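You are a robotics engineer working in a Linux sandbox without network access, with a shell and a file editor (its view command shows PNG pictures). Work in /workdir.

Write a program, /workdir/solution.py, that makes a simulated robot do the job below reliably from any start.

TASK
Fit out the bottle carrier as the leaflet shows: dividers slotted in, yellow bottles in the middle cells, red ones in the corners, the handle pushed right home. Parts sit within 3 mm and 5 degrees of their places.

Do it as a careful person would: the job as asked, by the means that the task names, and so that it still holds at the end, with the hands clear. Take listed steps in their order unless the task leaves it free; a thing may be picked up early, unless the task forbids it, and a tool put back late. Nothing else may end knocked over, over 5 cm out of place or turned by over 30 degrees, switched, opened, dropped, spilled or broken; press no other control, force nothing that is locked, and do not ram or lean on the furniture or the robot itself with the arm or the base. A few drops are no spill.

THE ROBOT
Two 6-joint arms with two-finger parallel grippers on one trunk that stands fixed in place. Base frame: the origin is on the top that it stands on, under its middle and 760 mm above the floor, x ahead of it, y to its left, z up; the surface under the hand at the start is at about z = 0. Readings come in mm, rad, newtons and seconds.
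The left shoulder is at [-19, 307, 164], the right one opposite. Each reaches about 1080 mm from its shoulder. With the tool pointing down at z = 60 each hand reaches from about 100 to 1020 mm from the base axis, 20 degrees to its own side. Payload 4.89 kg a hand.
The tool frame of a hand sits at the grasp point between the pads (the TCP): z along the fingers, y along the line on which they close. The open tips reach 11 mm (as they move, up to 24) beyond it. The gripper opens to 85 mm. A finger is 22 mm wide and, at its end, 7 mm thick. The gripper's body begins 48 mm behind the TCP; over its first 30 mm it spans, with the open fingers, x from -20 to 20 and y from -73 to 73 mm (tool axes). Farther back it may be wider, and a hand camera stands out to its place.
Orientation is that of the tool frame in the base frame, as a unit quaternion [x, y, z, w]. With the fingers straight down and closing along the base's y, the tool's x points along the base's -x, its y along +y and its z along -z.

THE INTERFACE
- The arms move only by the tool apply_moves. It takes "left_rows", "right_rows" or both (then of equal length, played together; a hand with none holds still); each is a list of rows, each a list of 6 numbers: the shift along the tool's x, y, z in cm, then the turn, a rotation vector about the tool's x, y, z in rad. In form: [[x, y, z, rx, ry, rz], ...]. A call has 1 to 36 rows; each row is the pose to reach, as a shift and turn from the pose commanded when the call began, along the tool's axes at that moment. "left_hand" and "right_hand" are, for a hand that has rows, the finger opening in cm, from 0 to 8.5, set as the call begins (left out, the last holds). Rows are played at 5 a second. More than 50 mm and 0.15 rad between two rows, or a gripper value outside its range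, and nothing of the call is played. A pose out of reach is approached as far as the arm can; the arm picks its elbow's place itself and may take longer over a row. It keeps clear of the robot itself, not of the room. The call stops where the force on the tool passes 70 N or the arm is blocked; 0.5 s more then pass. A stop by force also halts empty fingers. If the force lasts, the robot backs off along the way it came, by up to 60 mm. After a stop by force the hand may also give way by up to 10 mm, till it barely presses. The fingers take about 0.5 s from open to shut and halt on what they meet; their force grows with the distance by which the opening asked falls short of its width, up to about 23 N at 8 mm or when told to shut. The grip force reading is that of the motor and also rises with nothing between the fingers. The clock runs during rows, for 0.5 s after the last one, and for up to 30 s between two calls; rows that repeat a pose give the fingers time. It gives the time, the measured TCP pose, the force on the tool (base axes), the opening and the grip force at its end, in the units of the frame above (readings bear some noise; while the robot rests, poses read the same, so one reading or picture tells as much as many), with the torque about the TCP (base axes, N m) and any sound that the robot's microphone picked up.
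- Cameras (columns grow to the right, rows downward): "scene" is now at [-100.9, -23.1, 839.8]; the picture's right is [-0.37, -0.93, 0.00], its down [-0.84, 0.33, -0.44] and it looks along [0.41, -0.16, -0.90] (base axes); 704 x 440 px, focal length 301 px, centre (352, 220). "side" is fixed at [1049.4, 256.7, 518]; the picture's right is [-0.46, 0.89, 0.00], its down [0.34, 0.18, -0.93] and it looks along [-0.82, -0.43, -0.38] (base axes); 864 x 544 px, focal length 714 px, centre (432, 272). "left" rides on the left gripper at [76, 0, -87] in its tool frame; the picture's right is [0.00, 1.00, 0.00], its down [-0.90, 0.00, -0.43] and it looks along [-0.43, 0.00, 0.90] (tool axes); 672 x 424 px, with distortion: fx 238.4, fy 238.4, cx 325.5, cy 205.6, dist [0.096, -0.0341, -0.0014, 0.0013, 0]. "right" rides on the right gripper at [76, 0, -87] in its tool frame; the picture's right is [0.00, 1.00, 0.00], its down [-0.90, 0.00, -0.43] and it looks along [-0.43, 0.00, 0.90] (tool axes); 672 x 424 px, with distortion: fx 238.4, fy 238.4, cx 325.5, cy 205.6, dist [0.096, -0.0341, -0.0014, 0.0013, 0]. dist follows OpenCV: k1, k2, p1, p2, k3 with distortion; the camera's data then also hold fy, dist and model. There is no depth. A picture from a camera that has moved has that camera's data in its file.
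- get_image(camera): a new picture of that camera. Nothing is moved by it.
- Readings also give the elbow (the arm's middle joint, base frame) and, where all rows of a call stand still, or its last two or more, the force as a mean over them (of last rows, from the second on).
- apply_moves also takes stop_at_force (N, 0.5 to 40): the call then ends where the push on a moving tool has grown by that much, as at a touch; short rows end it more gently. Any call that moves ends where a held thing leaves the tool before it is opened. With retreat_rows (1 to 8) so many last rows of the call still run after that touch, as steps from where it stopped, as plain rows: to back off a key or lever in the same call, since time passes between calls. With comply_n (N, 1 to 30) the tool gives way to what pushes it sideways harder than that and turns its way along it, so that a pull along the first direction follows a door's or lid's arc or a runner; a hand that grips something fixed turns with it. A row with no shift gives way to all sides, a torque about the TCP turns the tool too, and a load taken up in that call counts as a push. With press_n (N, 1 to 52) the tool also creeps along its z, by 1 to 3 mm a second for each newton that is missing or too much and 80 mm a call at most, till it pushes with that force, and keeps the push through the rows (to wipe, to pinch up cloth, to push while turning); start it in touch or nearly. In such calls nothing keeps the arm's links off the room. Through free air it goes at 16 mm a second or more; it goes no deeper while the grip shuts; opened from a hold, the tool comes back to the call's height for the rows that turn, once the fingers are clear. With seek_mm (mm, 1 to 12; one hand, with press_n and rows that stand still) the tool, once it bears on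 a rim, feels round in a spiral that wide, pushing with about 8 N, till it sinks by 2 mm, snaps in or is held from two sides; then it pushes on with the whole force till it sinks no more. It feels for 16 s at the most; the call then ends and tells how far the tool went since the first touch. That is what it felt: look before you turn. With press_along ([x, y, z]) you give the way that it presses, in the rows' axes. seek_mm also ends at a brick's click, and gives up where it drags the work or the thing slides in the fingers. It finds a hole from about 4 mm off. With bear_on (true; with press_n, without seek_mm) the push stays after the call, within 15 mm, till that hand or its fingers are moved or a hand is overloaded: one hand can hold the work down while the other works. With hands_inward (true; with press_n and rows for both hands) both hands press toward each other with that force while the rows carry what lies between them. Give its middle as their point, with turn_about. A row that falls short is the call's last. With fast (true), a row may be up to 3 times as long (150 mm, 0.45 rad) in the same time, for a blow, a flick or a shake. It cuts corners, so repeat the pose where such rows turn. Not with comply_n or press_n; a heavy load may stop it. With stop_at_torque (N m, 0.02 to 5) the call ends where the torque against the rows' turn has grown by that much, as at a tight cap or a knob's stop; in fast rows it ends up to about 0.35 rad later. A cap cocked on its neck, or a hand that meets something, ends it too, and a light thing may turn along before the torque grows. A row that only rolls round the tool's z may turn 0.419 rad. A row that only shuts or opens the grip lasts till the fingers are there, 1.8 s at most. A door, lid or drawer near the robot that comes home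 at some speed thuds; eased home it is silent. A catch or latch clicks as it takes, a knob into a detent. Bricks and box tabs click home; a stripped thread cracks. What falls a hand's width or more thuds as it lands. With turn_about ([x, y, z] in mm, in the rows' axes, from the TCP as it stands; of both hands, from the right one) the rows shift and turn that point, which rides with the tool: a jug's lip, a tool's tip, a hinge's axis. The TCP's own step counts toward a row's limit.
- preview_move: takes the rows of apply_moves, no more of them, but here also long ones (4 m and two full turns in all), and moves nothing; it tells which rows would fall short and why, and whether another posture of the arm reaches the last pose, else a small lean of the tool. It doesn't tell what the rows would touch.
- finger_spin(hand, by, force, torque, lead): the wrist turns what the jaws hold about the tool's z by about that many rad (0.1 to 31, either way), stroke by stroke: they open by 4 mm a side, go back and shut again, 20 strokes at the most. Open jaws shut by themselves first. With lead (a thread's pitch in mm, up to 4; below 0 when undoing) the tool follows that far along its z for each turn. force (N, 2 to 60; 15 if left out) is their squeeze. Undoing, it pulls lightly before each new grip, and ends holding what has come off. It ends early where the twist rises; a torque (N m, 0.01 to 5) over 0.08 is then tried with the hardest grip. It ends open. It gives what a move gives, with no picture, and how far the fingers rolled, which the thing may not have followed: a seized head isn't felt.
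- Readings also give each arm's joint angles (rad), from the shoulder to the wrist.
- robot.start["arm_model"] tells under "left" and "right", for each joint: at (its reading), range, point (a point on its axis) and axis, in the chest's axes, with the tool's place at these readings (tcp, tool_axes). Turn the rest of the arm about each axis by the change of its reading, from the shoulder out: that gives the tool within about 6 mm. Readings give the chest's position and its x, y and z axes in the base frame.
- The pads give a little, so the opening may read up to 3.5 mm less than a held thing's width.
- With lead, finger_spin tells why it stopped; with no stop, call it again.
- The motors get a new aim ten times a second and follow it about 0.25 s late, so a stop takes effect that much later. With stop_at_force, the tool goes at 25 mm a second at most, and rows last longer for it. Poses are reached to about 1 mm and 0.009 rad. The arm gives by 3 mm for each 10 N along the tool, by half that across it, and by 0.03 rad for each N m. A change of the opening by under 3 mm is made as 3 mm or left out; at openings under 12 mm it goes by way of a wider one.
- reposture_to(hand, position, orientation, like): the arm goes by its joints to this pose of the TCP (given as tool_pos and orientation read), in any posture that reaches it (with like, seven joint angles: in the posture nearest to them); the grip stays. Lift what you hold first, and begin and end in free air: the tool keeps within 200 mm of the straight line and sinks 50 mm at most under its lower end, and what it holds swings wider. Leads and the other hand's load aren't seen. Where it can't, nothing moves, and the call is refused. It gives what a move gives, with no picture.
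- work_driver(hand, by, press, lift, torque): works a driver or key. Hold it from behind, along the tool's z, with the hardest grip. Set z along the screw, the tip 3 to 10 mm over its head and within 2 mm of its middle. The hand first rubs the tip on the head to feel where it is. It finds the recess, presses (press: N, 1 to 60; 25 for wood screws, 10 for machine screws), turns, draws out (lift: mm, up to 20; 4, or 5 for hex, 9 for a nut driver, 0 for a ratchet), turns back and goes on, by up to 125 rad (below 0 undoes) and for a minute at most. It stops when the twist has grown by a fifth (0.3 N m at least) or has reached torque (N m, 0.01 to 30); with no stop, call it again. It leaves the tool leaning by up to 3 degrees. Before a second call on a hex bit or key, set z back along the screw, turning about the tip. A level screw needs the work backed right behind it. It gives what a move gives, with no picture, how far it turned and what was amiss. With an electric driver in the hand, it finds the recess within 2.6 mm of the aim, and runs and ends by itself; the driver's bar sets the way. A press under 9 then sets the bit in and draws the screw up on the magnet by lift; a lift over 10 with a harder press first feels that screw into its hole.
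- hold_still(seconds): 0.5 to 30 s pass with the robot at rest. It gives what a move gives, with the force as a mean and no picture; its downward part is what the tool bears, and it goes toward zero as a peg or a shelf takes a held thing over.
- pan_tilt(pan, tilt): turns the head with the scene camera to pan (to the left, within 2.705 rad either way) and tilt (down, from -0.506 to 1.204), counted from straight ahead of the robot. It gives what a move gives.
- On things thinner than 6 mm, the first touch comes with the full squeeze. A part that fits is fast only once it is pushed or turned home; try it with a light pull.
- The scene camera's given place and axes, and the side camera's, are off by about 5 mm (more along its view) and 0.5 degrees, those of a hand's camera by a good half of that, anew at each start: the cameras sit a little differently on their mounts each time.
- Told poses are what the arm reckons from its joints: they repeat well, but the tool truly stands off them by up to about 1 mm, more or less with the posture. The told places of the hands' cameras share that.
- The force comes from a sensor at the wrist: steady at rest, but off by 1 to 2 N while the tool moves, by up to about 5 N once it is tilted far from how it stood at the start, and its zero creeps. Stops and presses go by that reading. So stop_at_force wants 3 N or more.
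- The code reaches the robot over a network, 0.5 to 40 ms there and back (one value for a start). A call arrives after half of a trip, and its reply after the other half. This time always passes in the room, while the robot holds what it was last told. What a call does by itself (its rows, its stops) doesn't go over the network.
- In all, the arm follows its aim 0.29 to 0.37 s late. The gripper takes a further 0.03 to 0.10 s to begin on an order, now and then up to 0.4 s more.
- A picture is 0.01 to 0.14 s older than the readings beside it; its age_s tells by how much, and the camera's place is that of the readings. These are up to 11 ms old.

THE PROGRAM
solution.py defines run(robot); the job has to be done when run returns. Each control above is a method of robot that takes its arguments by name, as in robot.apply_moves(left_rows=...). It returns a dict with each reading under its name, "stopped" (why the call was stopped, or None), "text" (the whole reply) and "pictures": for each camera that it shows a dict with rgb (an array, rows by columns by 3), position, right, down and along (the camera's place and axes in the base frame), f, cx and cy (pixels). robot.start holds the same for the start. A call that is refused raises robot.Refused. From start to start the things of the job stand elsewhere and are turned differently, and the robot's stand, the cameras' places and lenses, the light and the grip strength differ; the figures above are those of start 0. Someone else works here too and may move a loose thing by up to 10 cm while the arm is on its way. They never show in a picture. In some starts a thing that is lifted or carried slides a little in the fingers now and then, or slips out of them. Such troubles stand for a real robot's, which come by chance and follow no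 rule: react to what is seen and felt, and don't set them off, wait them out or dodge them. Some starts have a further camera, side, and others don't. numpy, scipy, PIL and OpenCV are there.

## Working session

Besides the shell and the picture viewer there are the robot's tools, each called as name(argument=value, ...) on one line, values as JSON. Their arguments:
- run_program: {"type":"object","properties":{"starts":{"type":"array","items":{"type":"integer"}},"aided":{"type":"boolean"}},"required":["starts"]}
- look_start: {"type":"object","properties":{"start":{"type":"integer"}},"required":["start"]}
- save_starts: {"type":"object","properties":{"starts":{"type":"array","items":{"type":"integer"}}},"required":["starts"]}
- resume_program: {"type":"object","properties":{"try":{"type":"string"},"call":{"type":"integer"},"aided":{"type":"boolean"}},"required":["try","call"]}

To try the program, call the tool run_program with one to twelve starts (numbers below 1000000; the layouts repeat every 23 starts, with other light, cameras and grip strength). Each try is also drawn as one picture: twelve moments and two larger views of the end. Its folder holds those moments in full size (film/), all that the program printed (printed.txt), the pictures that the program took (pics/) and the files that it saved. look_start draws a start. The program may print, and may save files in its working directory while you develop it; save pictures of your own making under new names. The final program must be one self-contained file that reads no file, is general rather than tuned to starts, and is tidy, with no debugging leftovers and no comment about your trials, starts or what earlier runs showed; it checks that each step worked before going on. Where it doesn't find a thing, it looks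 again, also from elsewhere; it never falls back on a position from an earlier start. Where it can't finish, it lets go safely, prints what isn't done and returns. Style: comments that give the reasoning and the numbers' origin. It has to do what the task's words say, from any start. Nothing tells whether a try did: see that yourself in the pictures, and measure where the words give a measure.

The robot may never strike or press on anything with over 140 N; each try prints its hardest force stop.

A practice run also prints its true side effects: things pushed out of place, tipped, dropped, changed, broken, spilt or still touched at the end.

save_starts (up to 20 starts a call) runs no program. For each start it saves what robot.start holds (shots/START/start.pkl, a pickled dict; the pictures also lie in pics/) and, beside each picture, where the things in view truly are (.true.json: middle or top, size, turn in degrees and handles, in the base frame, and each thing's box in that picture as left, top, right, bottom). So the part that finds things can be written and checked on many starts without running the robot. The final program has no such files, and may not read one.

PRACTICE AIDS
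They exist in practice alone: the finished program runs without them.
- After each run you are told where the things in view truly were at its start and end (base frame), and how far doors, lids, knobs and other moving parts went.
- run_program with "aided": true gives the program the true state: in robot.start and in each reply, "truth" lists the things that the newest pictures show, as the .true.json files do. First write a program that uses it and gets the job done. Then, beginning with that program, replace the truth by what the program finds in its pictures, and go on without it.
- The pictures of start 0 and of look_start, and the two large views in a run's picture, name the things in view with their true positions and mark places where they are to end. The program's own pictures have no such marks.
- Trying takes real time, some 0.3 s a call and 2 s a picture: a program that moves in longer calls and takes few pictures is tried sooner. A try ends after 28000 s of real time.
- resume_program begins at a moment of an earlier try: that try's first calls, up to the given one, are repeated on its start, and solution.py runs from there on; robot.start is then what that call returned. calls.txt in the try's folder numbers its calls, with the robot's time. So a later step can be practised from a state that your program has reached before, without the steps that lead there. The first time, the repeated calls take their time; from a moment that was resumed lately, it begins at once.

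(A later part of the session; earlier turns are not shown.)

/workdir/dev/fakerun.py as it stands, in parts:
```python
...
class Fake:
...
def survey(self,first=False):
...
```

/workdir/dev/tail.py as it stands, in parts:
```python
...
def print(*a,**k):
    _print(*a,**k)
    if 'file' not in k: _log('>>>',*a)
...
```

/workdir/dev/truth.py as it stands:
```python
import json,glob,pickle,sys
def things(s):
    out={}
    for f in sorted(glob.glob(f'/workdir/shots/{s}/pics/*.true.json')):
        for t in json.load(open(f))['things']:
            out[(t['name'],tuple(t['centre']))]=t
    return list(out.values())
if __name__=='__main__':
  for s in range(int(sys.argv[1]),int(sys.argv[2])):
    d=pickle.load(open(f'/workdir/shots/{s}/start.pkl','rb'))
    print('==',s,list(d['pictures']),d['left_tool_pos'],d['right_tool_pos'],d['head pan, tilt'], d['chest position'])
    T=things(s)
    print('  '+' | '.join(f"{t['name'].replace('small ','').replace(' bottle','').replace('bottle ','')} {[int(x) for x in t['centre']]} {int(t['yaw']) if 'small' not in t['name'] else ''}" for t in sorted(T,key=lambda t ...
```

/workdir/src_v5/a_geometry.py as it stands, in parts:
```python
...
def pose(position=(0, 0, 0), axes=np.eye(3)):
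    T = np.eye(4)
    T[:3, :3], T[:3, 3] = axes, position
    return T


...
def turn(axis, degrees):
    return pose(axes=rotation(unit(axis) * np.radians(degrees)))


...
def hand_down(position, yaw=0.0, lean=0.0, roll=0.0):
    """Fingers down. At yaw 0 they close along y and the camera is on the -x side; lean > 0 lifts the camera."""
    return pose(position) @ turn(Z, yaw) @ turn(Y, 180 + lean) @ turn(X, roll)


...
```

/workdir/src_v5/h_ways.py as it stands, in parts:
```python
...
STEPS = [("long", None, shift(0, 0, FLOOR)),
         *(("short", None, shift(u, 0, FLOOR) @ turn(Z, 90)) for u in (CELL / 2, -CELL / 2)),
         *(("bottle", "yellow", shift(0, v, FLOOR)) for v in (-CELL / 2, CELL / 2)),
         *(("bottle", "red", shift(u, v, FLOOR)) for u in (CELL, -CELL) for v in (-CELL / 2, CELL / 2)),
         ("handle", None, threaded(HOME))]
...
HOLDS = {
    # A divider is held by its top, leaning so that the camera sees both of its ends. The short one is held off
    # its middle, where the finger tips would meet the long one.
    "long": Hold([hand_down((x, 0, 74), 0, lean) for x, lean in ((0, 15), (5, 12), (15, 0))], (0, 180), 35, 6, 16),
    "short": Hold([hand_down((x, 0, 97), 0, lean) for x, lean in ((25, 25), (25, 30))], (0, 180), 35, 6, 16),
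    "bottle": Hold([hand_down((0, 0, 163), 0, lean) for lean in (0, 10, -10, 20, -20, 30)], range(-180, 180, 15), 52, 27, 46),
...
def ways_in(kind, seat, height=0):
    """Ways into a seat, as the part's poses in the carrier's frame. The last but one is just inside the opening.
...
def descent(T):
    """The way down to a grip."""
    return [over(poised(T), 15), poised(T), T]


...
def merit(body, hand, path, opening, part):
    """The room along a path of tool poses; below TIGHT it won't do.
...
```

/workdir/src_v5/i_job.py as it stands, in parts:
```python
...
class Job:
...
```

```bash
cd /workdir/dev; cat fakerun.py; cat fake.py; cat x_drop.py; cat t_fall.py
```

```text
import sys,time,io,contextlib,numpy as np
sys.path.insert(0,'/workdir/dev')
import lib,types,truth,pickle
from lib import *
class Fake:
    class Refused(Exception): pass
    def __init__(s,n):
        s.start=pickle.load(open(f'/workdir/shots/{n}/start.pkl','rb')); s.now=dict(s.start); s.now['text']=''; s.now['stopped']=None
        s.b=Body(s); s.T={h:s.b.tool(h) for h in HANDS}; s.t=0; s.calls=0; s.n=n; s.w=10
    def set(s,h,T,q=None):
        s.T[h]=T; q=s.b.arms[h].joints(T) if q is None else q; assert q is not None
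        s.now=dict(s.now); s.now[h+'_tool_pos']=T[:3,3].round(1).tolist(); s.now[h+'_orientation']=Rotation.from_matrix(T[:3,:3]).as_quat().tolist(); s.now[h+'_joint angles']=np.insert(q,2,0).tolist(); s.now['t']=round(s.t,1)
    def apply_moves(s,**a):
        h='left' if 'left_rows' in a else 'right'; rows=a[h+'_rows']; assert 1<=len(rows)<=36
        P=np.eye(4); s.calls+=1
        for r in rows:
            Q=pose(np.array(r[:3])*10,rotation(r[3:])); d,g=gap(P,Q); assert d<=50 and g<=8.59,(d,g); P=Q
            s.t+=max(.2,d/25 if 'stop_at_force' in a else 0)
        s.t+=.5; s.set(h,s.T[h]@P)
        if h+'_hand' in a: assert 0<=a[h+'_hand']<=8.5; s.now[h+'_width']=a[h+'_hand']*10 or s.w
        return s.now
    def reposture_to(s,hand,position,orientation,like): s.set(hand,pose(position,Rotation.from_quat(orientation).as_matrix()),np.delete(like,2)); return s.now
    def pan_tilt(s,**a): return s.now
LOG=[]
def survey(self,first=False):
    r=self.body.robot
    if not first: raise Stuck('resurvey')
    T=truth.things(r.n); th=true_things(T)
    for t in th:
        if t.kind=='bottle' and t.t['tilt']>45: t.pose=pose(t.t['centre'])@turn(Z,{6:-72,15:49}[r.n%23])@shift(-82.5)@ON_SIDE
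    if not any(t.kind=='carrier' for t in th): th.append(Thing('carrier',pose((225,{228:-117,278:-67,328:-17}[[int(t['centre'][1]) for t in T if 'carafe' in t['name']][0]],0))@turn(Z,-90)))
    self.look_down(); self.things+=th; self.carrier=[t for t in th if t.kind=='carrier'][0]; self.move_carrier(self.carrier.pose)
    for hand in('right','left'):
        a=len(self.look_from(hand,[hand_down(self.carrier.pose[:3,3]+290*Z,SIDE[hand]*yaw,10) for yaw in (0,90,-90)])),len(self.look_from(hand,self.lookouts(hand,False)))
        if a!=(3,2): LOG.append(('views',hand,a))
def look(self,camera):
    for hand,load in self.body.load.items():
        if load: load[0].pose=self.body.tool(hand)@inverse(load[1])
Scene.survey=survey; Scene.look=look; Scene.follow=lambda *a,**k:True
class F:
    def __init__(s,views,thing,*a,**k): s.thing=thing; s.pose=thing.pose; s.support=1 if thing.kind!='handle' or len(a)<3 or abs(thing.pose[1,3]-(a[2][1,3]+101-BALANCED))<3 else .9; s.count=199
lib.Fit=F; lib.shows_colour=lambda *a:True
_shut=Job.shut
def shut(self,part,plan,hold): self.body.robot.w=hold.width; _shut(self,part,plan,hold)
Job.shut=shut
_press=Job.press
def press(self,*a): r=_press(self,*a); return r if r is None else 0
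Job.press=press
_move=Job.move
def move(self,hand,*p,**k):
    if k.get('step')==2: assert self.body.legs(hand,self.body.aim[hand],[T@self.body.load[hand][1] for T in p],1,2); return 'touched'
    return _move(self,hand,*p,**k)
Job.move=move
_go=Body.go
def go(self,hand,*g,**k):
    if k.get('step')==3: return 'touched'
    return _go(self,hand,*g,**k)
Body.go=go
_lf=Scene.look_from
def lf(self,hand,poses):
    r=_lf(self,hand,poses)
    if len(r)!=len(poses): LOG.append(f'LOOK{len(r)}/{len(poses)}')
    return r
Scene.look_from=lf
_ch=lib.choose
def ch(body,hands,part,*a,**k):
    r=_ch(body,hands,part,*a,**k); LOG.append(f"{part.kind[0]}{r[1].hand[0].upper() if r[1] else ''}{r[0]:.0f}"+(f"/{angle_between((part.pose@r[1].hold)[:3,2],-Z):.0f}" if r[1] else '')); return r
lib.choose=ch
if __name__=='__main__':
  for n in map(int,sys.argv[1:]):
    f=Fake(n); t=time.time(); o=io.StringIO(); LOG.clear()
    with contextlib.redirect_stdout(o): run(f)
    print(n,'t',round(f.t),'calls',f.calls,'cpu',round(time.time()-t),*LOG,o.getvalue().replace('\n',' | '),flush=True)
"""Kinematic stand-in for the robot: checks row limits and planning without physics."""
import pickle,sys,time,numpy as np
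sys.path.insert(0,'/workdir/dev'); sys.path.insert(0,'/workdir')
import truth
import solution as S
class Fake:
    class Refused(Exception): pass
    def __init__(s,n):
        s.start=pickle.load(open(f'/workdir/shots/{n}/start.pkl','rb')); s.start['truth']=truth.things(n); s.now=dict(s.start); s.now['text']=''; s.now['stopped']=None
        s.b=S.Body(s); s.T={h:s.b.tool(h) for h in S.HANDS}; s.t=0; s.calls=0
    def set(s,h,T):
        s.T[h]=T; q=s.b.arms[h].joints(T); assert q is not None
        s.now=dict(s.now); s.now[h+'_tool_pos']=T[:3,3].round(1).tolist(); s.now[h+'_orientation']=S.Rotation.from_matrix(T[:3,:3]).as_quat().tolist(); s.now[h+'_joint angles']=np.insert(q,2,0).tolist(); s.now['t']=round(s.t,1)
    def apply_moves(s,**a):
        h='left' if 'left_rows' in a else 'right'; rows=a[h+'_rows']; assert 1<=len(rows)<=36
        P=np.eye(4); s.calls+=1
        for r in rows:
            Q=S.pose(np.array(r[:3])*10,S.rotation(r[3:])); d,g=S.gap(P,Q); assert d<=50 and g<=8.59,(d,g); P=Q
            s.t+=max(.2,d/25 if 'stop_at_force' in a else 0)
        s.t+=.5; s.set(h,s.T[h]@P)
        if h+'_hand' in a: s.now[h+'_width']=a[h+'_hand']*10 or 10
        return s.now
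    def reposture_to(s,hand,position,orientation,like): s.set(hand,S.pose(position,S.Rotation.from_quat(orientation).as_matrix())); return s.now
    def pan_tilt(s,**a): return s.now
def show(job,tag):
    r=job.body.robot.hold_still(seconds=2); job.scene.look('scene')
    print(tag,[(t['name'].split()[1][0]+t['name'].split()[-1][0],[round(c) for c in t['centre']],t['tilt']) for t in _S['truth'] if t['name'].startswith(('small','bottle carrier','long','short','carrier h')) and 'leaf' not in t['name']],r['text'].count('thud'))
def drop(job,hand,T):
    job.carry(hand,aloft('bottle',T)); job.move(hand,T,step=25); part=job.body.load[hand][0]
    job.hold=job.hold._replace(release=85); job.release(hand); job.rise(hand); job.body.things.remove(part); job.body.park(hand); job.body.now=job.body.robot.pan_tilt(pan=0.,tilt=1.15)
def trial(job):
    C=job.scene.carrier.pose; hand='right'
    for k,at in enumerate(DROPS):
        if k:
            part,plan=job.pick('bottle','red',STEPS[5][2]); job.take(part,plan,HOLDS['bottle']); hand=plan.hand
        T=job.held_pose(hand); T=pose(place(C,at) if len(at)==3 else (*job.origin[:2,3],at[0]),T[:3,:3])
        drop(job,hand,T); show(job,at)
DROPS=[(0,72,110),(63,56,110),(-63,12,110)]
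from fakerun import *
rng=np.random.default_rng(int(sys.argv[1]))
for k in range(int(sys.argv[2])):
    n=int(rng.choice([0,8,12,3])); f=Fake(n); job=Job(f); job.scene.survey(first=True); b=job.body; C=job.scene.carrier.pose
    kind=['long','short'][int(rng.random()<.65)]
    if kind=='short':
        t=[t for t in b.things if t.kind=='long'][0]; t.pose=C@STEPS[0][2]; job.scene.seats[t]=STEPS[0][2]
        t=[t for t in b.things if t.kind=='short'][0]; t.pose=C@STEPS[1][2]; job.scene.seats[t]=STEPS[1][2]
    part=[t for t in job.scene.loose() if t.kind==kind][0]
    while True:
        x,y=rng.uniform(330,440),C[1,3]+rng.uniform(-70,110); yaw=(0 if kind=='short' else 90)+rng.normal()*20+180*rng.integers(2)
        part.pose=pose((x,y,3+14*(y>C[1,3]+150)))@turn(Z,yaw)@turn(X,-90)@shift(0,0,-SHEET_SIZE[kind][1]/2)
        if clearance(place_balls(part.pose,PART_BALLS[kind]),[t for t in b.things if t is not part])>5: break
    LOG.clear(); t=time.time(); t0=f.t
    try: job.put_in(kind,None,STEPS[0 if kind=='long' else 2][2]); r='ok'
    except (Mishap,Stuck) as e: r=str(e)
    print(n,kind,round(x),round(y-C[1,3]),round(yaw),*LOG,r,'cpu',round(time.time()-t),'t',round(f.t-t0),flush=True)
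```

```bash
cd /workdir/dev; cat > t_deep.py <<'E'
from fakerun import *
def rooms(kind,grip,k):
    out=[]
    for n in (0,3,12):
        job=JOBS[n]; b=job.body; C=job.scene.carrier.pose
        saved=[(t,t.pose) for t in b.things]
        if kind=='short':
            t=[t for t in b.things if t.kind=='long'][0]; t.pose=C@STEPS[0][2]
            if k==2: t=[t for t in b.things if t.kind=='short'][0]; t.pose=C@STEPS[1][2]
        part=[t for t in b.things if t.kind==kind][-1]; hold=HOLDS[kind]
        take=max(merit(b,'left',descent(part.pose@turn(Z,s)@grip),hold.opening,part) for s in (0,180))
        put=[merit(b,'left',[C@T@grip for T in way],hold.release+4,part) for way in ways_in(kind,STEPS[k][2])]
        out.append(f"{take:.1f}|"+','.join(f"{p:.1f}" for p in put if p>-9))
        for t,p in saved: t.pose=p
    return '  '.join(out)
JOBS={}
for n in (0,3,12): JOBS[n]=Job(Fake(n)); JOBS[n].scene.survey(first=True)
for x,z,lean in [(0,74,15),(0,66,15),(0,64,15),(-5,64,15),(0,64,12),(0,64,10),(5,64,12),(0,62,12),(15,64,0),(10,64,5)]:
    print('long',x,z,lean,rooms('long',hand_down((x,0,z),0,lean),0))
for x,z,lean in [(25,97,25),(25,92,25),(28,88,25),(30,86,25),(32,86,25),(32,86,20),(30,86,20),(28,86,15),(30,84,20),(33,84,25),(35,84,30),(26,85,10),(28,85,15),(22,85,0)]:
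    for k in (1,2): print('short',x,z,lean,k,rooms('short',hand_down((x,0,z),0,lean),k))
E
python t_deep.py
```

```text
long 0 74 15 12.0|7.8,7.8,7.8,7.8  12.0|7.8,7.8,7.8,7.8  12.0|7.8,7.8,7.8,7.8
long 0 66 15 12.0|7.8,7.8,7.8,7.8  11.5|7.8,7.8,7.8,7.8  12.0|7.8,7.8,7.8,7.8
long 0 64 15 11.6|7.8,7.8,7.8,7.8  10.8|7.8,7.8,7.8,7.8  11.3|7.8,7.8,7.8,7.8
long -5 64 15 9.6|12.0,12.0,12.0,12.0  9.3|12.0,12.0,12.0,12.0  10.0|12.0,12.0,12.0,12.0
long 0 64 12 10.9|12.0,12.0,12.0,12.0  10.0|12.0,12.0,12.0,12.0  10.6|12.0,12.0,12.0,12.0
long 0 64 10 10.3|11.4,11.4,11.4,11.4  9.5|11.4,11.4,11.4,11.4  10.1|11.4,11.4,11.4,11.4
long 5 64 12 12.0|8.1,8.1,8.1,8.1  12.0|8.1,8.1,8.1,8.1  12.0|8.1,8.1,8.1,8.1
long 0 62 12 10.5|12.0,12.0,12.0,12.0  9.6|12.0,12.0,12.0,12.0  10.2|12.0,12.0,12.0,12.0
long 15 64 0 12.0|7.0,7.0,7.0,7.0  12.0|7.0,7.0,7.0,7.0  12.0|7.0,7.0,7.0,7.0
long 10 64 5 12.0|11.4,11.4,11.4,11.4  12.0|11.4,11.4,11.4,11.4  12.0|11.4,11.4,11.4,11.4
short 25 97 25 1 12.0|5.6,5.6,5.6  12.0|5.6,5.6,5.6  12.0|5.6,5.6,5.6,3.1,5.6,5.6
short 25 97 25 2 12.0|5.6,5.6,5.6,5.6,5.6,3.1  12.0|5.6,5.6,5.6,5.6,5.6,3.1  12.0|5.6,5.6,5.6,5.6,5.6,3.1
short 25 92 25 1 12.0|3.0,3.0,3.0  12.0|3.0,3.0,3.0  12.0|3.0,3.0,3.0,3.0,3.0
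short 25 92 25 2 12.0|3.0,3.0,3.0,3.0,3.0  12.0|3.0,3.0,3.0,3.0,3.0  12.0|3.0,3.0,3.0,3.0,3.0
short 28 88 25 1 12.0|5.4,5.4,5.4  12.0|5.4,5.4,5.4  12.0|5.4,5.4,5.4,5.4,5.4
short 28 88 25 2 12.0|5.4,5.4,5.4,5.4,5.4  12.0|5.4,5.4,5.4,5.4,5.4  12.0|5.4,5.4,5.4,5.4,5.4
short 30 86 25 1 12.0|6.1,6.1,6.1  12.0|6.1,6.1,6.1  12.0|6.1,5.1,6.1,6.1,6.1
short 30 86 25 2 12.0|6.1,5.1,6.1,6.1,6.1  12.0|6.1,5.1,6.1,6.1,6.1  12.0|6.1,5.1,6.1,6.1,6.1
short 32 86 25 1 12.0|7.3,7.3,7.3  12.0|7.3,7.3,7.3  12.0|7.3,5.1,7.3,7.3,7.3
short 32 86 25 2 12.0|7.3,5.1,7.3,7.3,7.3  12.0|7.3,5.1,7.3,7.3,7.3  12.0|7.3,5.1,7.3,7.3,7.3
short 32 86 20 1 12.0|4.9,4.9,4.9  12.0|4.9,4.9,4.9  12.0|4.9,4.9,4.9,4.9,4.9
short 32 86 20 2 12.0|4.9,4.9,4.9,4.9,4.9  12.0|4.9,4.9,4.9,4.9,4.9  12.0|4.9,4.9,4.9,4.9,4.9
short 30 86 20 1 12.0|4.1,4.1,4.1  12.0|4.1,4.1,4.1  12.0|4.1,4.1,4.1,4.1,4.1
short 30 86 20 2 12.0|4.1,4.1,4.1,4.1,4.1  12.0|4.1,4.1,4.1,4.1,4.1  12.0|4.1,4.1,4.1,4.1,4.1
short 28 86 15 1 12.0|  12.0|  12.0|
short 28 86 15 2 12.0|  12.0|  12.0|
short 30 84 20 1 12.0|3.7,3.7,3.7  12.0|3.7,3.7,3.7  12.0|3.7,3.7,3.7,3.7,3.7
short 30 84 20 2 12.0|3.7,3.7,3.7,3.7,3.7  12.0|3.7,3.7,3.7,3.7,3.7  12.0|3.7,3.7,3.7,3.7,3.7
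short 33 84 25 1 12.0|7.3,7.3,7.3  12.0|7.3,7.3,7.3  12.0|7.3,4.2,7.3,7.3,7.3
short 33 84 25 2 12.0|7.3,4.2,7.3,7.3,7.3  12.0|7.3,4.2,7.3,7.3,7.3  12.0|7.3,4.2,7.3,7.3,7.3
short 35 84 30 1 12.0|9.8,9.8,9.8  12.0|9.8,9.8,9.8  12.0|9.8,9.8,9.8
short 35 84 30 2 12.0|9.8,9.8,9.8  12.0|9.8,9.8,9.8  12.0|9.8,2.9,9.8,9.8,9.8
short 26 85 10 1 12.0|  12.0|  12.0|
short 26 85 10 2 12.0|  12.0|  12.0|
short 28 85 15 1 12.0|  12.0|  12.0|
short 28 85 15 2 12.0|  12.0|  12.0|
short 22 85 0 1 12.0|  12.0|  12.0|
short 22 85 0 2 12.0|  12.0|  12.0|
```

```bash
cd /workdir; wc -l src/*; cat src/a_geometry.py src/b_parts.py src/c_arm.py
```

```text
  122 src/a_geometry.py
   93 src/b_parts.py
  162 src/c_arm.py
  242 src/d_motion.py
  309 src/e_vision.py
  157 src/f_finding.py
  189 src/g_scene.py
  181 src/h_ways.py
  417 src/i_job.py
 1872 total
from collections import namedtuple
from functools import cached_property, lru_cache, partial
from itertools import combinations_with_replacement, islice

import cv2
import numpy as np
from scipy.spatial import ConvexHull
from scipy.spatial.distance import cdist
from scipy.spatial.transform import Rotation

# ------------------------------------------------------------------ poses
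# A pose is a 4 x 4 matrix in mm; angles are in degrees unless they are rotation vectors.

X, Y, Z = np.eye(3)


def unit(v):
    v = np.asarray(v, float)
    return v / np.maximum(np.linalg.norm(v, axis=-1, keepdims=True), 1e-12)


def cross(a, b):
    return np.array([a[1] * b[2] - a[2] * b[1], a[2] * b[0] - a[0] * b[2], a[0] * b[1] - a[1] * b[0]])


def pose(position=(0, 0, 0), axes=np.eye(3)):
    T = np.eye(4)
    T[:3, :3], T[:3, 3] = axes, position
    return T


def shift(x=0.0, y=0.0, z=0.0):
    return pose((x, y, z))


def rotation(vector):
    return cv2.Rodrigues(np.array(vector, float))[0]


def rotation_vector(R):
    return Rotation.from_matrix(R[:3, :3]).as_rotvec()


def turn(axis, degrees):
    return pose(axes=rotation(unit(axis) * np.radians(degrees)))


def inverse(T):
    # Not by transposing: that would triple the rounding error each time that a pose is refitted about its own axes.
    return np.linalg.inv(T)


def place(T, points):
    return np.asarray(points, float) @ T[:3, :3].T + T[:3, 3]


def heading(v):
    return np.degrees(np.arctan2(v[1], v[0]))


def angle_between(a, b):
    return np.degrees(np.arccos(np.clip(unit(a) @ unit(b), -1, 1)))


def gap(A, B):
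    """How far apart two poses are: (mm, degrees)."""
    return np.linalg.norm(A[:3, 3] - B[:3, 3]), np.degrees(np.linalg.norm(rotation_vector(A[:3, :3].T @ B[:3, :3])))


def close(A, B, limits):
    return np.all(np.less(gap(A, B), limits))


def hand_down(position, yaw=0.0, lean=0.0, roll=0.0):
    """Fingers down. At yaw 0 they close along y and the camera is on the -x side; lean > 0 lifts the camera."""
    return pose(position) @ turn(Z, yaw) @ turn(Y, 180 + lean) @ turn(X, roll)


# ------------------------------------------------------------------ shapes


class Solid:
    """A convex body, as its face planes (n . p + d <= 0 inside) and its corners."""

    def __init__(self, corners):
        hull = ConvexHull(corners)
        self.corners = np.asarray(corners, float)[hull.vertices]
        self.planes = np.unique(hull.equations.round(6) + 0.0, axis=0)
        # Planes that only touch its edges and corners make distances nearly exact there, too.
        normals = self.planes[:, :3]
        if len(normals) <= 10:
            sums = np.array([sum(some) for count in (2, 3) for some in combinations_with_replacement(normals, count)])
            normals = np.unique(unit(sums[np.linalg.norm(sums, axis=1) > 0.1]).round(6) + 0.0, axis=0)
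        self.bounds = np.c_[normals, -(normals @ self.corners.T).max(1)]
        self.middle = (self.corners.min(0) + self.corners.max(0)) / 2
        self.radius = np.linalg.norm(self.corners - self.middle, axis=1).max()

    def distance(self, points):
        """Never more than the true distance; below zero inside."""
        return (points @ self.bounds[:, :3].T + self.bounds[:, 3]).max(-1)

    def hides(self, eye, points, skin):
        """Which points lie behind this body, grown by skin, as seen from the eye."""
        rays = points - eye
        start = self.planes[:, :3] @ eye + self.planes[:, 3] - skin
        rate = rays @ self.planes[:, :3].T
        rate[np.abs(rate) < 1e-9] = 1e-9
        crossing = -start / rate
        enter = np.where(rate < 0, crossing, 0).max(1)
        leave = np.where(rate > 0, crossing, 1).min(1)
        return np.maximum(enter, 0) < np.minimum(leave, 1)


def box(xs, ys, zs):
    return Solid([(x, y, z) for x in xs for y in ys for z in zs])


def lathe(profile, sides=12):
    """A convex body of revolution about z from (radius, z) pairs; its flats touch the true surface."""
    a = np.arange(sides) * 2 * np.pi / sides
    return Solid([(r / np.cos(np.pi / sides) * c, r / np.cos(np.pi / sides) * s, z)
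                  for r, z in profile for c, s in zip(np.cos(a), np.sin(a))])
# ------------------------------------------------------------------ the parts
# All sizes were measured on the parts themselves. Each part's origin is the middle of its foot, its x runs
# along its length. The handle's origin is its tip, and its z runs towards the knob.

FLOOR = 8.0             # top of the carrier's bottom
WALL_TOP = 82.0
END_INNER, END_OUTER, END_TOP = 96.0, 106.0, 220.0
HALF_INNER, HALF_OUTER = 63.0, 71.0
END_SHAPE = [(71, 0), (71, 82), (22, 179.5), (22, 212), (14, 220)]  # an end board's half width over its height
HOLE_HEIGHT = 199.0
CELL = 66.0             # 60 mm cell + 6 mm divider
SHEET, CHAMFER = 6.0, 2.0
SLOT_WIDTH, SLOT_DEPTH = 7.0, 38.0
SHEET_SIZE = {"long": (191.0, 75.0), "short": (125.0, 92.0)}
SLOTS = {"long": (-CELL / 2, CELL / 2), "short": (0.0,)}
BOTTLE_RADIUS, BOTTLE_HEIGHT, CAP_RADIUS, CAP_FOOT, LIQUID_TOP = 28.0, 165.0, 15.4, 150.0, 108.0
ROD_RADIUS, ROD_LENGTH, KNOB_RADIUS, HANDLE_LENGTH = 8.0, 224.0, 13.0, 242.0
BOARD_TOP = 14.0        # the two boards on which the parts are laid out
CLIP_TOP = 38.0         # of the clips in which the dividers stand
CRADLE = 31.0           # height of the handle's axis on its board

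# Turned shapes as (radius, z) from bottom to top. Above its filling the bottle's glass hardly shows.
FILLING = [(25, 0), (BOTTLE_RADIUS, 3), (BOTTLE_RADIUS, 86), (24, 97), (19.4, LIQUID_TOP)]
CAP = [(CAP_RADIUS, CAP_FOOT), (CAP_RADIUS, BOTTLE_HEIGHT)]
ROD = [(ROD_RADIUS - 3, 0), (ROD_RADIUS, 3), (ROD_RADIUS, ROD_LENGTH)]
KNOB = [(KNOB_RADIUS, ROD_LENGTH), (KNOB_RADIUS, HANDLE_LENGTH - 4), (KNOB_RADIUS - 4, HANDLE_LENGTH)]
TURNED = {"bottle": (FILLING, CAP), "handle": (ROD, KNOB)}
# Seen from its side, as when it lies, none of the glass shows: the outline is that of the filling alone.
BARE_FILLING = [(25.8, 4), (26.8, 10), (26.8, 85), *FILLING[3:]]


def carrier_solids():
    solids = [box((-END_INNER, END_INNER), (-HALF_INNER, HALF_INNER), (0, FLOOR))]
    for s in (-1, 1):
        xs = (s * END_INNER, s * END_OUTER)
        solids.append(box((-END_INNER, END_INNER), (s * HALF_INNER, s * HALF_OUTER), (0, WALL_TOP)))
        solids.append(Solid([(x, t * y, z) for x in xs for t in (-1, 1) for y, z in END_SHAPE[:3]]))
        solids.append(Solid([(x, t * y, z) for x in xs for t in (-1, 1) for y, z in END_SHAPE[2:]]))
    return solids


def leaves(kind):
    """A divider's stretches between its slots, each as the (x, z) of its eight corners, anticlockwise from the foot."""
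    length, height = SHEET_SIZE[kind]
    cuts = [-length / 2, *(slot + s * SLOT_WIDTH / 2 for slot in SLOTS[kind] for s in (-1, 1)), length / 2]
    return [[(a + CHAMFER, 0), (b - CHAMFER, 0), (b, CHAMFER), (b, height - CHAMFER), (b - CHAMFER, height),
             (a + CHAMFER, height), (a, height - CHAMFER), (a, CHAMFER)] for a, b in zip(cuts[::2], cuts[1::2])]


def sheet_solids(kind):
    height = SHEET_SIZE[kind][1]
    web = (0, height - SLOT_DEPTH) if kind == "long" else (SLOT_DEPTH, height - CHAMFER)
    return [*(Solid([(x, s * SHEET / 2, z) for x, z in leaf for s in (-1, 1)]) for leaf in leaves(kind)),
            box((SLOTS[kind][0] - SLOT_WIDTH, SLOTS[kind][-1] + SLOT_WIDTH), (-SHEET / 2, SHEET / 2), web)]


SOLIDS = {
    "carrier": carrier_solids(),
    "long": sheet_solids("long"),
    "short": sheet_solids("short"),
    "bottle": [lathe([(28, 0), (28, 90), (24, 108), (14, 136)]), lathe([(16, 136), (16, BOTTLE_HEIGHT)])],
    "handle": [lathe(ROD), lathe(KNOB)],
    # The trunk's foot and the head's mast. Then bounds for what is not measured: the wall on the left, and at the
    # table's far side the leaflet, which leans back on its easel, and the tableware.
    "fixtures": [box((-130, 80), (-60, 60), (0, 115)),
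                 Solid([(x + dx, dy, z) for x, z in ((0, 100), (-110, 900)) for dx in (-25, 25) for dy in (-25, 25)]),
                 box((-800, 1200), (620, 900), (0, 1300)),
                 Solid([(x, y, z) for x, z in ((490, 70), (585, 270), (700, 270), (700, 70)) for y in (-900, -150)]),
                 box((525, 700), (45, 620), (0, 95)), box((555, 700), (170, 620), (0, 215))],
}
# What blocks the view: the same bodies, but of turned parts only a core that leaves their own outline free.
OPAQUE = SOLIDS | {kind: [lathe([(0.92 * r, z) for r, z in shape]) for shape in shapes] for kind, shapes in TURNED.items()}
OPAQUE["fixtures"] = SOLIDS["fixtures"][:1]     # not the mast, as the head's camera sits on its top


class Thing:
    """Something that has been located."""

    def __init__(self, kind, where, colour=None):
        self.kind, self.pose, self.colour = kind, where, colour


def middle(thing):
    corners = np.vstack([solid.corners for solid in SOLIDS[thing.kind]])
    return place(thing.pose, (corners.min(0) + corners.max(0)) / 2)


def upright(thing):
    return angle_between(thing.pose[:3, 2], Z) < 10


def on_end(thing):
    return thing.kind in SHEET_SIZE and abs(thing.pose[2, 0]) > 0.9
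# ------------------------------------------------------------------ the arms

HANDS = ("left", "right")
SIDE = {"left": 1, "right": -1}
OTHER = {"left": "right", "right": "left"}


def beads(a, b, radius, spacing):
    """Balls (x, y, z, radius) in a row from a to b."""
    n = max(2, int(np.ceil(np.linalg.norm(np.subtract(b, a)) / spacing)) + 1)
    return np.c_[np.linspace(a, b, n), np.full(n, radius)]


def place_balls(T, balls):
    return np.c_[place(T, balls[:, :3]), balls[:, 3]]


def lowest(balls):
    return (balls[:, 2] - balls[:, 3]).min()


def tip_reach(opening):
    """How far the finger tips reach beyond the TCP: 24 mm shut, 11 mm open."""
    return 24 - 13 * (opening / 85) ** 2.5


def finger_balls(opening):
    """The two finger tips: 22 mm wide, 7 mm thick at the end and 14 mm thick from 6 mm further up."""
    tip, w = tip_reach(opening), opening / 2
    rows = [beads((x, s * (w + 3.5), tip - 3), (x, s * (w + 3.5), tip - 35), 3.5, 6) for s in (-1, 1) for x in (-7.5, 0, 7.5)]
    rows += [beads((0, s * (w + 8), tip - 12), (0, s * (w + 8), tip - 40), 7, 7) for s in (-1, 1)]
    return np.vstack(rows)


def hand_balls(opening):
    """The gripper behind its finger tips, with the camera on +x and the plug housing on -x."""
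    tip, w = tip_reach(opening), opening / 2
    knuckle = np.array([0, 57 + 9 * (opening / 85) ** 0.7, -66 - 22 * opening / 85])
    rows = []
    for s in (-1, 1):
        mirror = np.array([1, s, 1])
        for x in (-7, 7):
            rows.append(beads(mirror * (x, w + 8, tip - 46), mirror * (x, w + 24, tip - 51), 8, 8))
            rows.append(beads(mirror * (1.5 * x, w + 12, tip - 52), mirror * (1.5 * x, 16, -76), 10, 10))
            rows.append(beads(mirror * (x, w + 26, tip - 52), mirror * knuckle + (x, 0, 0), 8, 9))
            rows.append(beads(mirror * (1.8 * x, 4, -62), mirror * (1.8 * x, 14, -62), 9, 10))
        rows.append(beads(mirror * knuckle, mirror * (0, 30, -90), 10, 10))
        rows.append(beads(mirror * (0, 8, -68), mirror * (0, 26, -92), 19, 12))
        rows.append(beads((-46, 6 * s, -95), (-46, 6 * s, -115), 14, 10))
        rows.append(beads((76, 5 * s, -100), (87, 5 * s, -104), 17, 10))
        rows.append(beads((20, 20 * s, -118), (-20, 20 * s, -118), 15, 13))
    rows += [beads((35, 0, -124), (72, 0, -108), 9, 10), beads((0, 0, -135), (0, 0, -200), 39, 16)]
    return np.vstack(rows)


@lru_cache(maxsize=None)
def gripper_balls(opening):
    return np.vstack([finger_balls(opening), hand_balls(opening)])


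def sheet_balls(size):
    return np.vstack([beads((3 - size[0] / 2, 0, z), (size[0] / 2 - 3, 0, z), 3, 9) for z in np.linspace(3, size[1] - 3, 4)])


PART_BALLS = {
    "long": sheet_balls(SHEET_SIZE["long"]),
    "short": sheet_balls(SHEET_SIZE["short"]),
    "bottle": np.vstack([beads((0, 0, 28), (0, 0, 88), 28, 12), beads((0, 0, 120), (0, 0, 150), 16, 10),
                         [(21 * np.cos(a), 21 * np.sin(a), 7, 7) for a in np.arange(12) * np.pi / 6]]),
    "handle": np.vstack([beads((0, 0, 8), (0, 0, ROD_LENGTH), ROD_RADIUS, 10), [(0, 0, 231, KNOB_RADIUS)]]),
}


class Arm:
    """Kinematics of one arm in its usual posture (elbow up, wrist ahead), sized from robot.start["arm_model"]."""

    def __init__(self, hand, model, chest):
        self.side = SIDE[hand]
        points, axes = np.array(model["point"]), np.array(model["axis"])
        self.base = points[0] + chest
        self.range = np.delete(np.array(model["range"]), 2, axis=0)
        across = unit(axes[1])
        self.upper = np.linalg.norm(np.cross(points[3] - points[1], across))
        self.fore = np.linalg.norm(np.cross(points[4] - points[3], across))
        self.shoulder_out, self.fore_out, self.wrist_out = (abs((points[k] - points[0]) @ across) for k in (1, 4, 5))
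        self.wrist = abs((points[6] - points[5]) @ axes[5])
        self.hand = abs((np.array(model["tcp"]) - points[5]) @ axes[6])

    def frame(self, pan):
        """The arm's forward direction and the direction in which its shoulder stands out."""
        h = -self.side * pan
        return np.array([np.cos(h), np.sin(h), 0]), self.side * np.array([np.sin(h), -np.cos(h), 0])

    def joints(self, T, spare=0.4):
        """The six joint angles for this tool pose, or None where it is out of reach or near a joint's end.

        spare scales the margins: plans ask for all of them, so that small corrections later stay within reach."""
        along = T[:3, 2]
        centre = T[:3, 3] - self.hand * along - self.base
        reach = np.hypot(*centre[:2])
        if reach < self.wrist_out + 25 * spare:
            return None
        pan = -self.side * np.arctan2(centre[1], centre[0]) - np.arcsin(self.wrist_out / reach)
        ahead, out = self.frame(pan)
        if abs(along @ out) > 1 - 0.07 * spare:     # up to 20 degrees from the wrist's singular posture
            return None
        link = unit(-self.side * cross(along, out))
        forward, up = (centre - self.wrist * link) @ ahead, centre[2] - self.wrist * link[2]
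        cosine = (forward ** 2 + up ** 2 - self.upper ** 2 - self.fore ** 2) / (2 * self.upper * self.fore)
        if abs(cosine) > 1 - 0.05 * spare:          # up to 18 degrees from a straight or folded elbow
            return None
        elbow = np.arccos(cosine)
        lift = np.arctan2(forward, up) - np.arctan2(self.fore * np.sin(elbow), self.upper + self.fore * cosine)
        pitch = lift + elbow - np.arctan2(link @ ahead, link[2]) + np.pi / 2
        roll = -self.side * np.arctan2(T[:3, 1] @ link, -T[:3, 0] @ link)
        q = np.array([pan, lift, elbow, pitch, np.arccos(along @ out), roll])
        return q if np.all((q > self.range[:, 0] + 0.08 * spare) & (q < self.range[:, 1] - 0.08 * spare)) else None

    def reaches(self, poses, spare):
        return all(self.joints(T, spare) is not None for T in poses)

    def skeleton(self, q):
        """The direction in which the shoulder stands out, the elbow, the forearm's end and the wrist link's direction."""
        ahead, out = self.frame(q[0])
        elbow = self.base + self.upper * (np.sin(q[1]) * ahead + np.cos(q[1]) * Z)
        end = elbow + self.fore * (np.sin(q[1] + q[2]) * ahead + np.cos(q[1] + q[2]) * Z)
        slope = q[1] + q[2] - q[3] + np.pi / 2
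        return out, elbow, end, np.sin(slope) * ahead + np.cos(slope) * Z

    def tool(self, q):
        out, _, end, link = self.skeleton(q)
        along = np.cos(q[4]) * out - self.side * np.sin(q[4]) * cross(out, link)
        y = -self.side * np.sin(q[5]) * link - np.cos(q[5]) * cross(along, link)
        return pose(end + self.wrist_out * out + self.wrist * link + self.hand * along, np.array([cross(y, along), y, along]).T)

    def links(self, q):
        """Balls that cover the arm (radii of a UR5e's housings): foot to elbow, and forearm to wrist."""
        out, elbow, end, link = self.skeleton(q)
        wrist = end + self.wrist_out * out
        inner = [beads(self.base * (1, 1, 0) + 60 * Z, self.base + 15 * Z, 64, 40),
                 beads(self.base, self.base + (self.shoulder_out + 20) * out, 62, 25),
                 beads(self.base + self.shoulder_out * out, elbow + self.shoulder_out * out, 52, 40),
                 beads(elbow + 15 * out, elbow + (self.shoulder_out + 10) * out, 60, 40)]
        outer = [beads(elbow + self.fore_out * out, end + self.fore_out * out, 42, 35),
                 beads(end - 15 * out, wrist, 43, 30), beads(wrist - 15 * link, wrist + self.wrist * link, 43, 30)]
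        return np.vstack(inner), np.vstack(outer)


def clearance(balls, things, beyond=60.0):
    """The least distance from the balls to the things; beyond where all are farther."""
    least = beyond
    for thing in things:
        local = (balls[:, :3] - thing.pose[:3, 3]) @ thing.pose[:3, :3]
        for solid in SOLIDS[thing.kind]:
            near = np.linalg.norm(local - solid.middle, axis=1) - balls[:, 3] - solid.radius < least
            if near.any():
                least = min(least, (solid.distance(local[near]) - balls[near, 3]).min())
    return least


def ball_gap(a, b):
    return (cdist(a[:, :3], b[:, :3]) - a[:, None, 3] - b[None, :, 3]).min()
```

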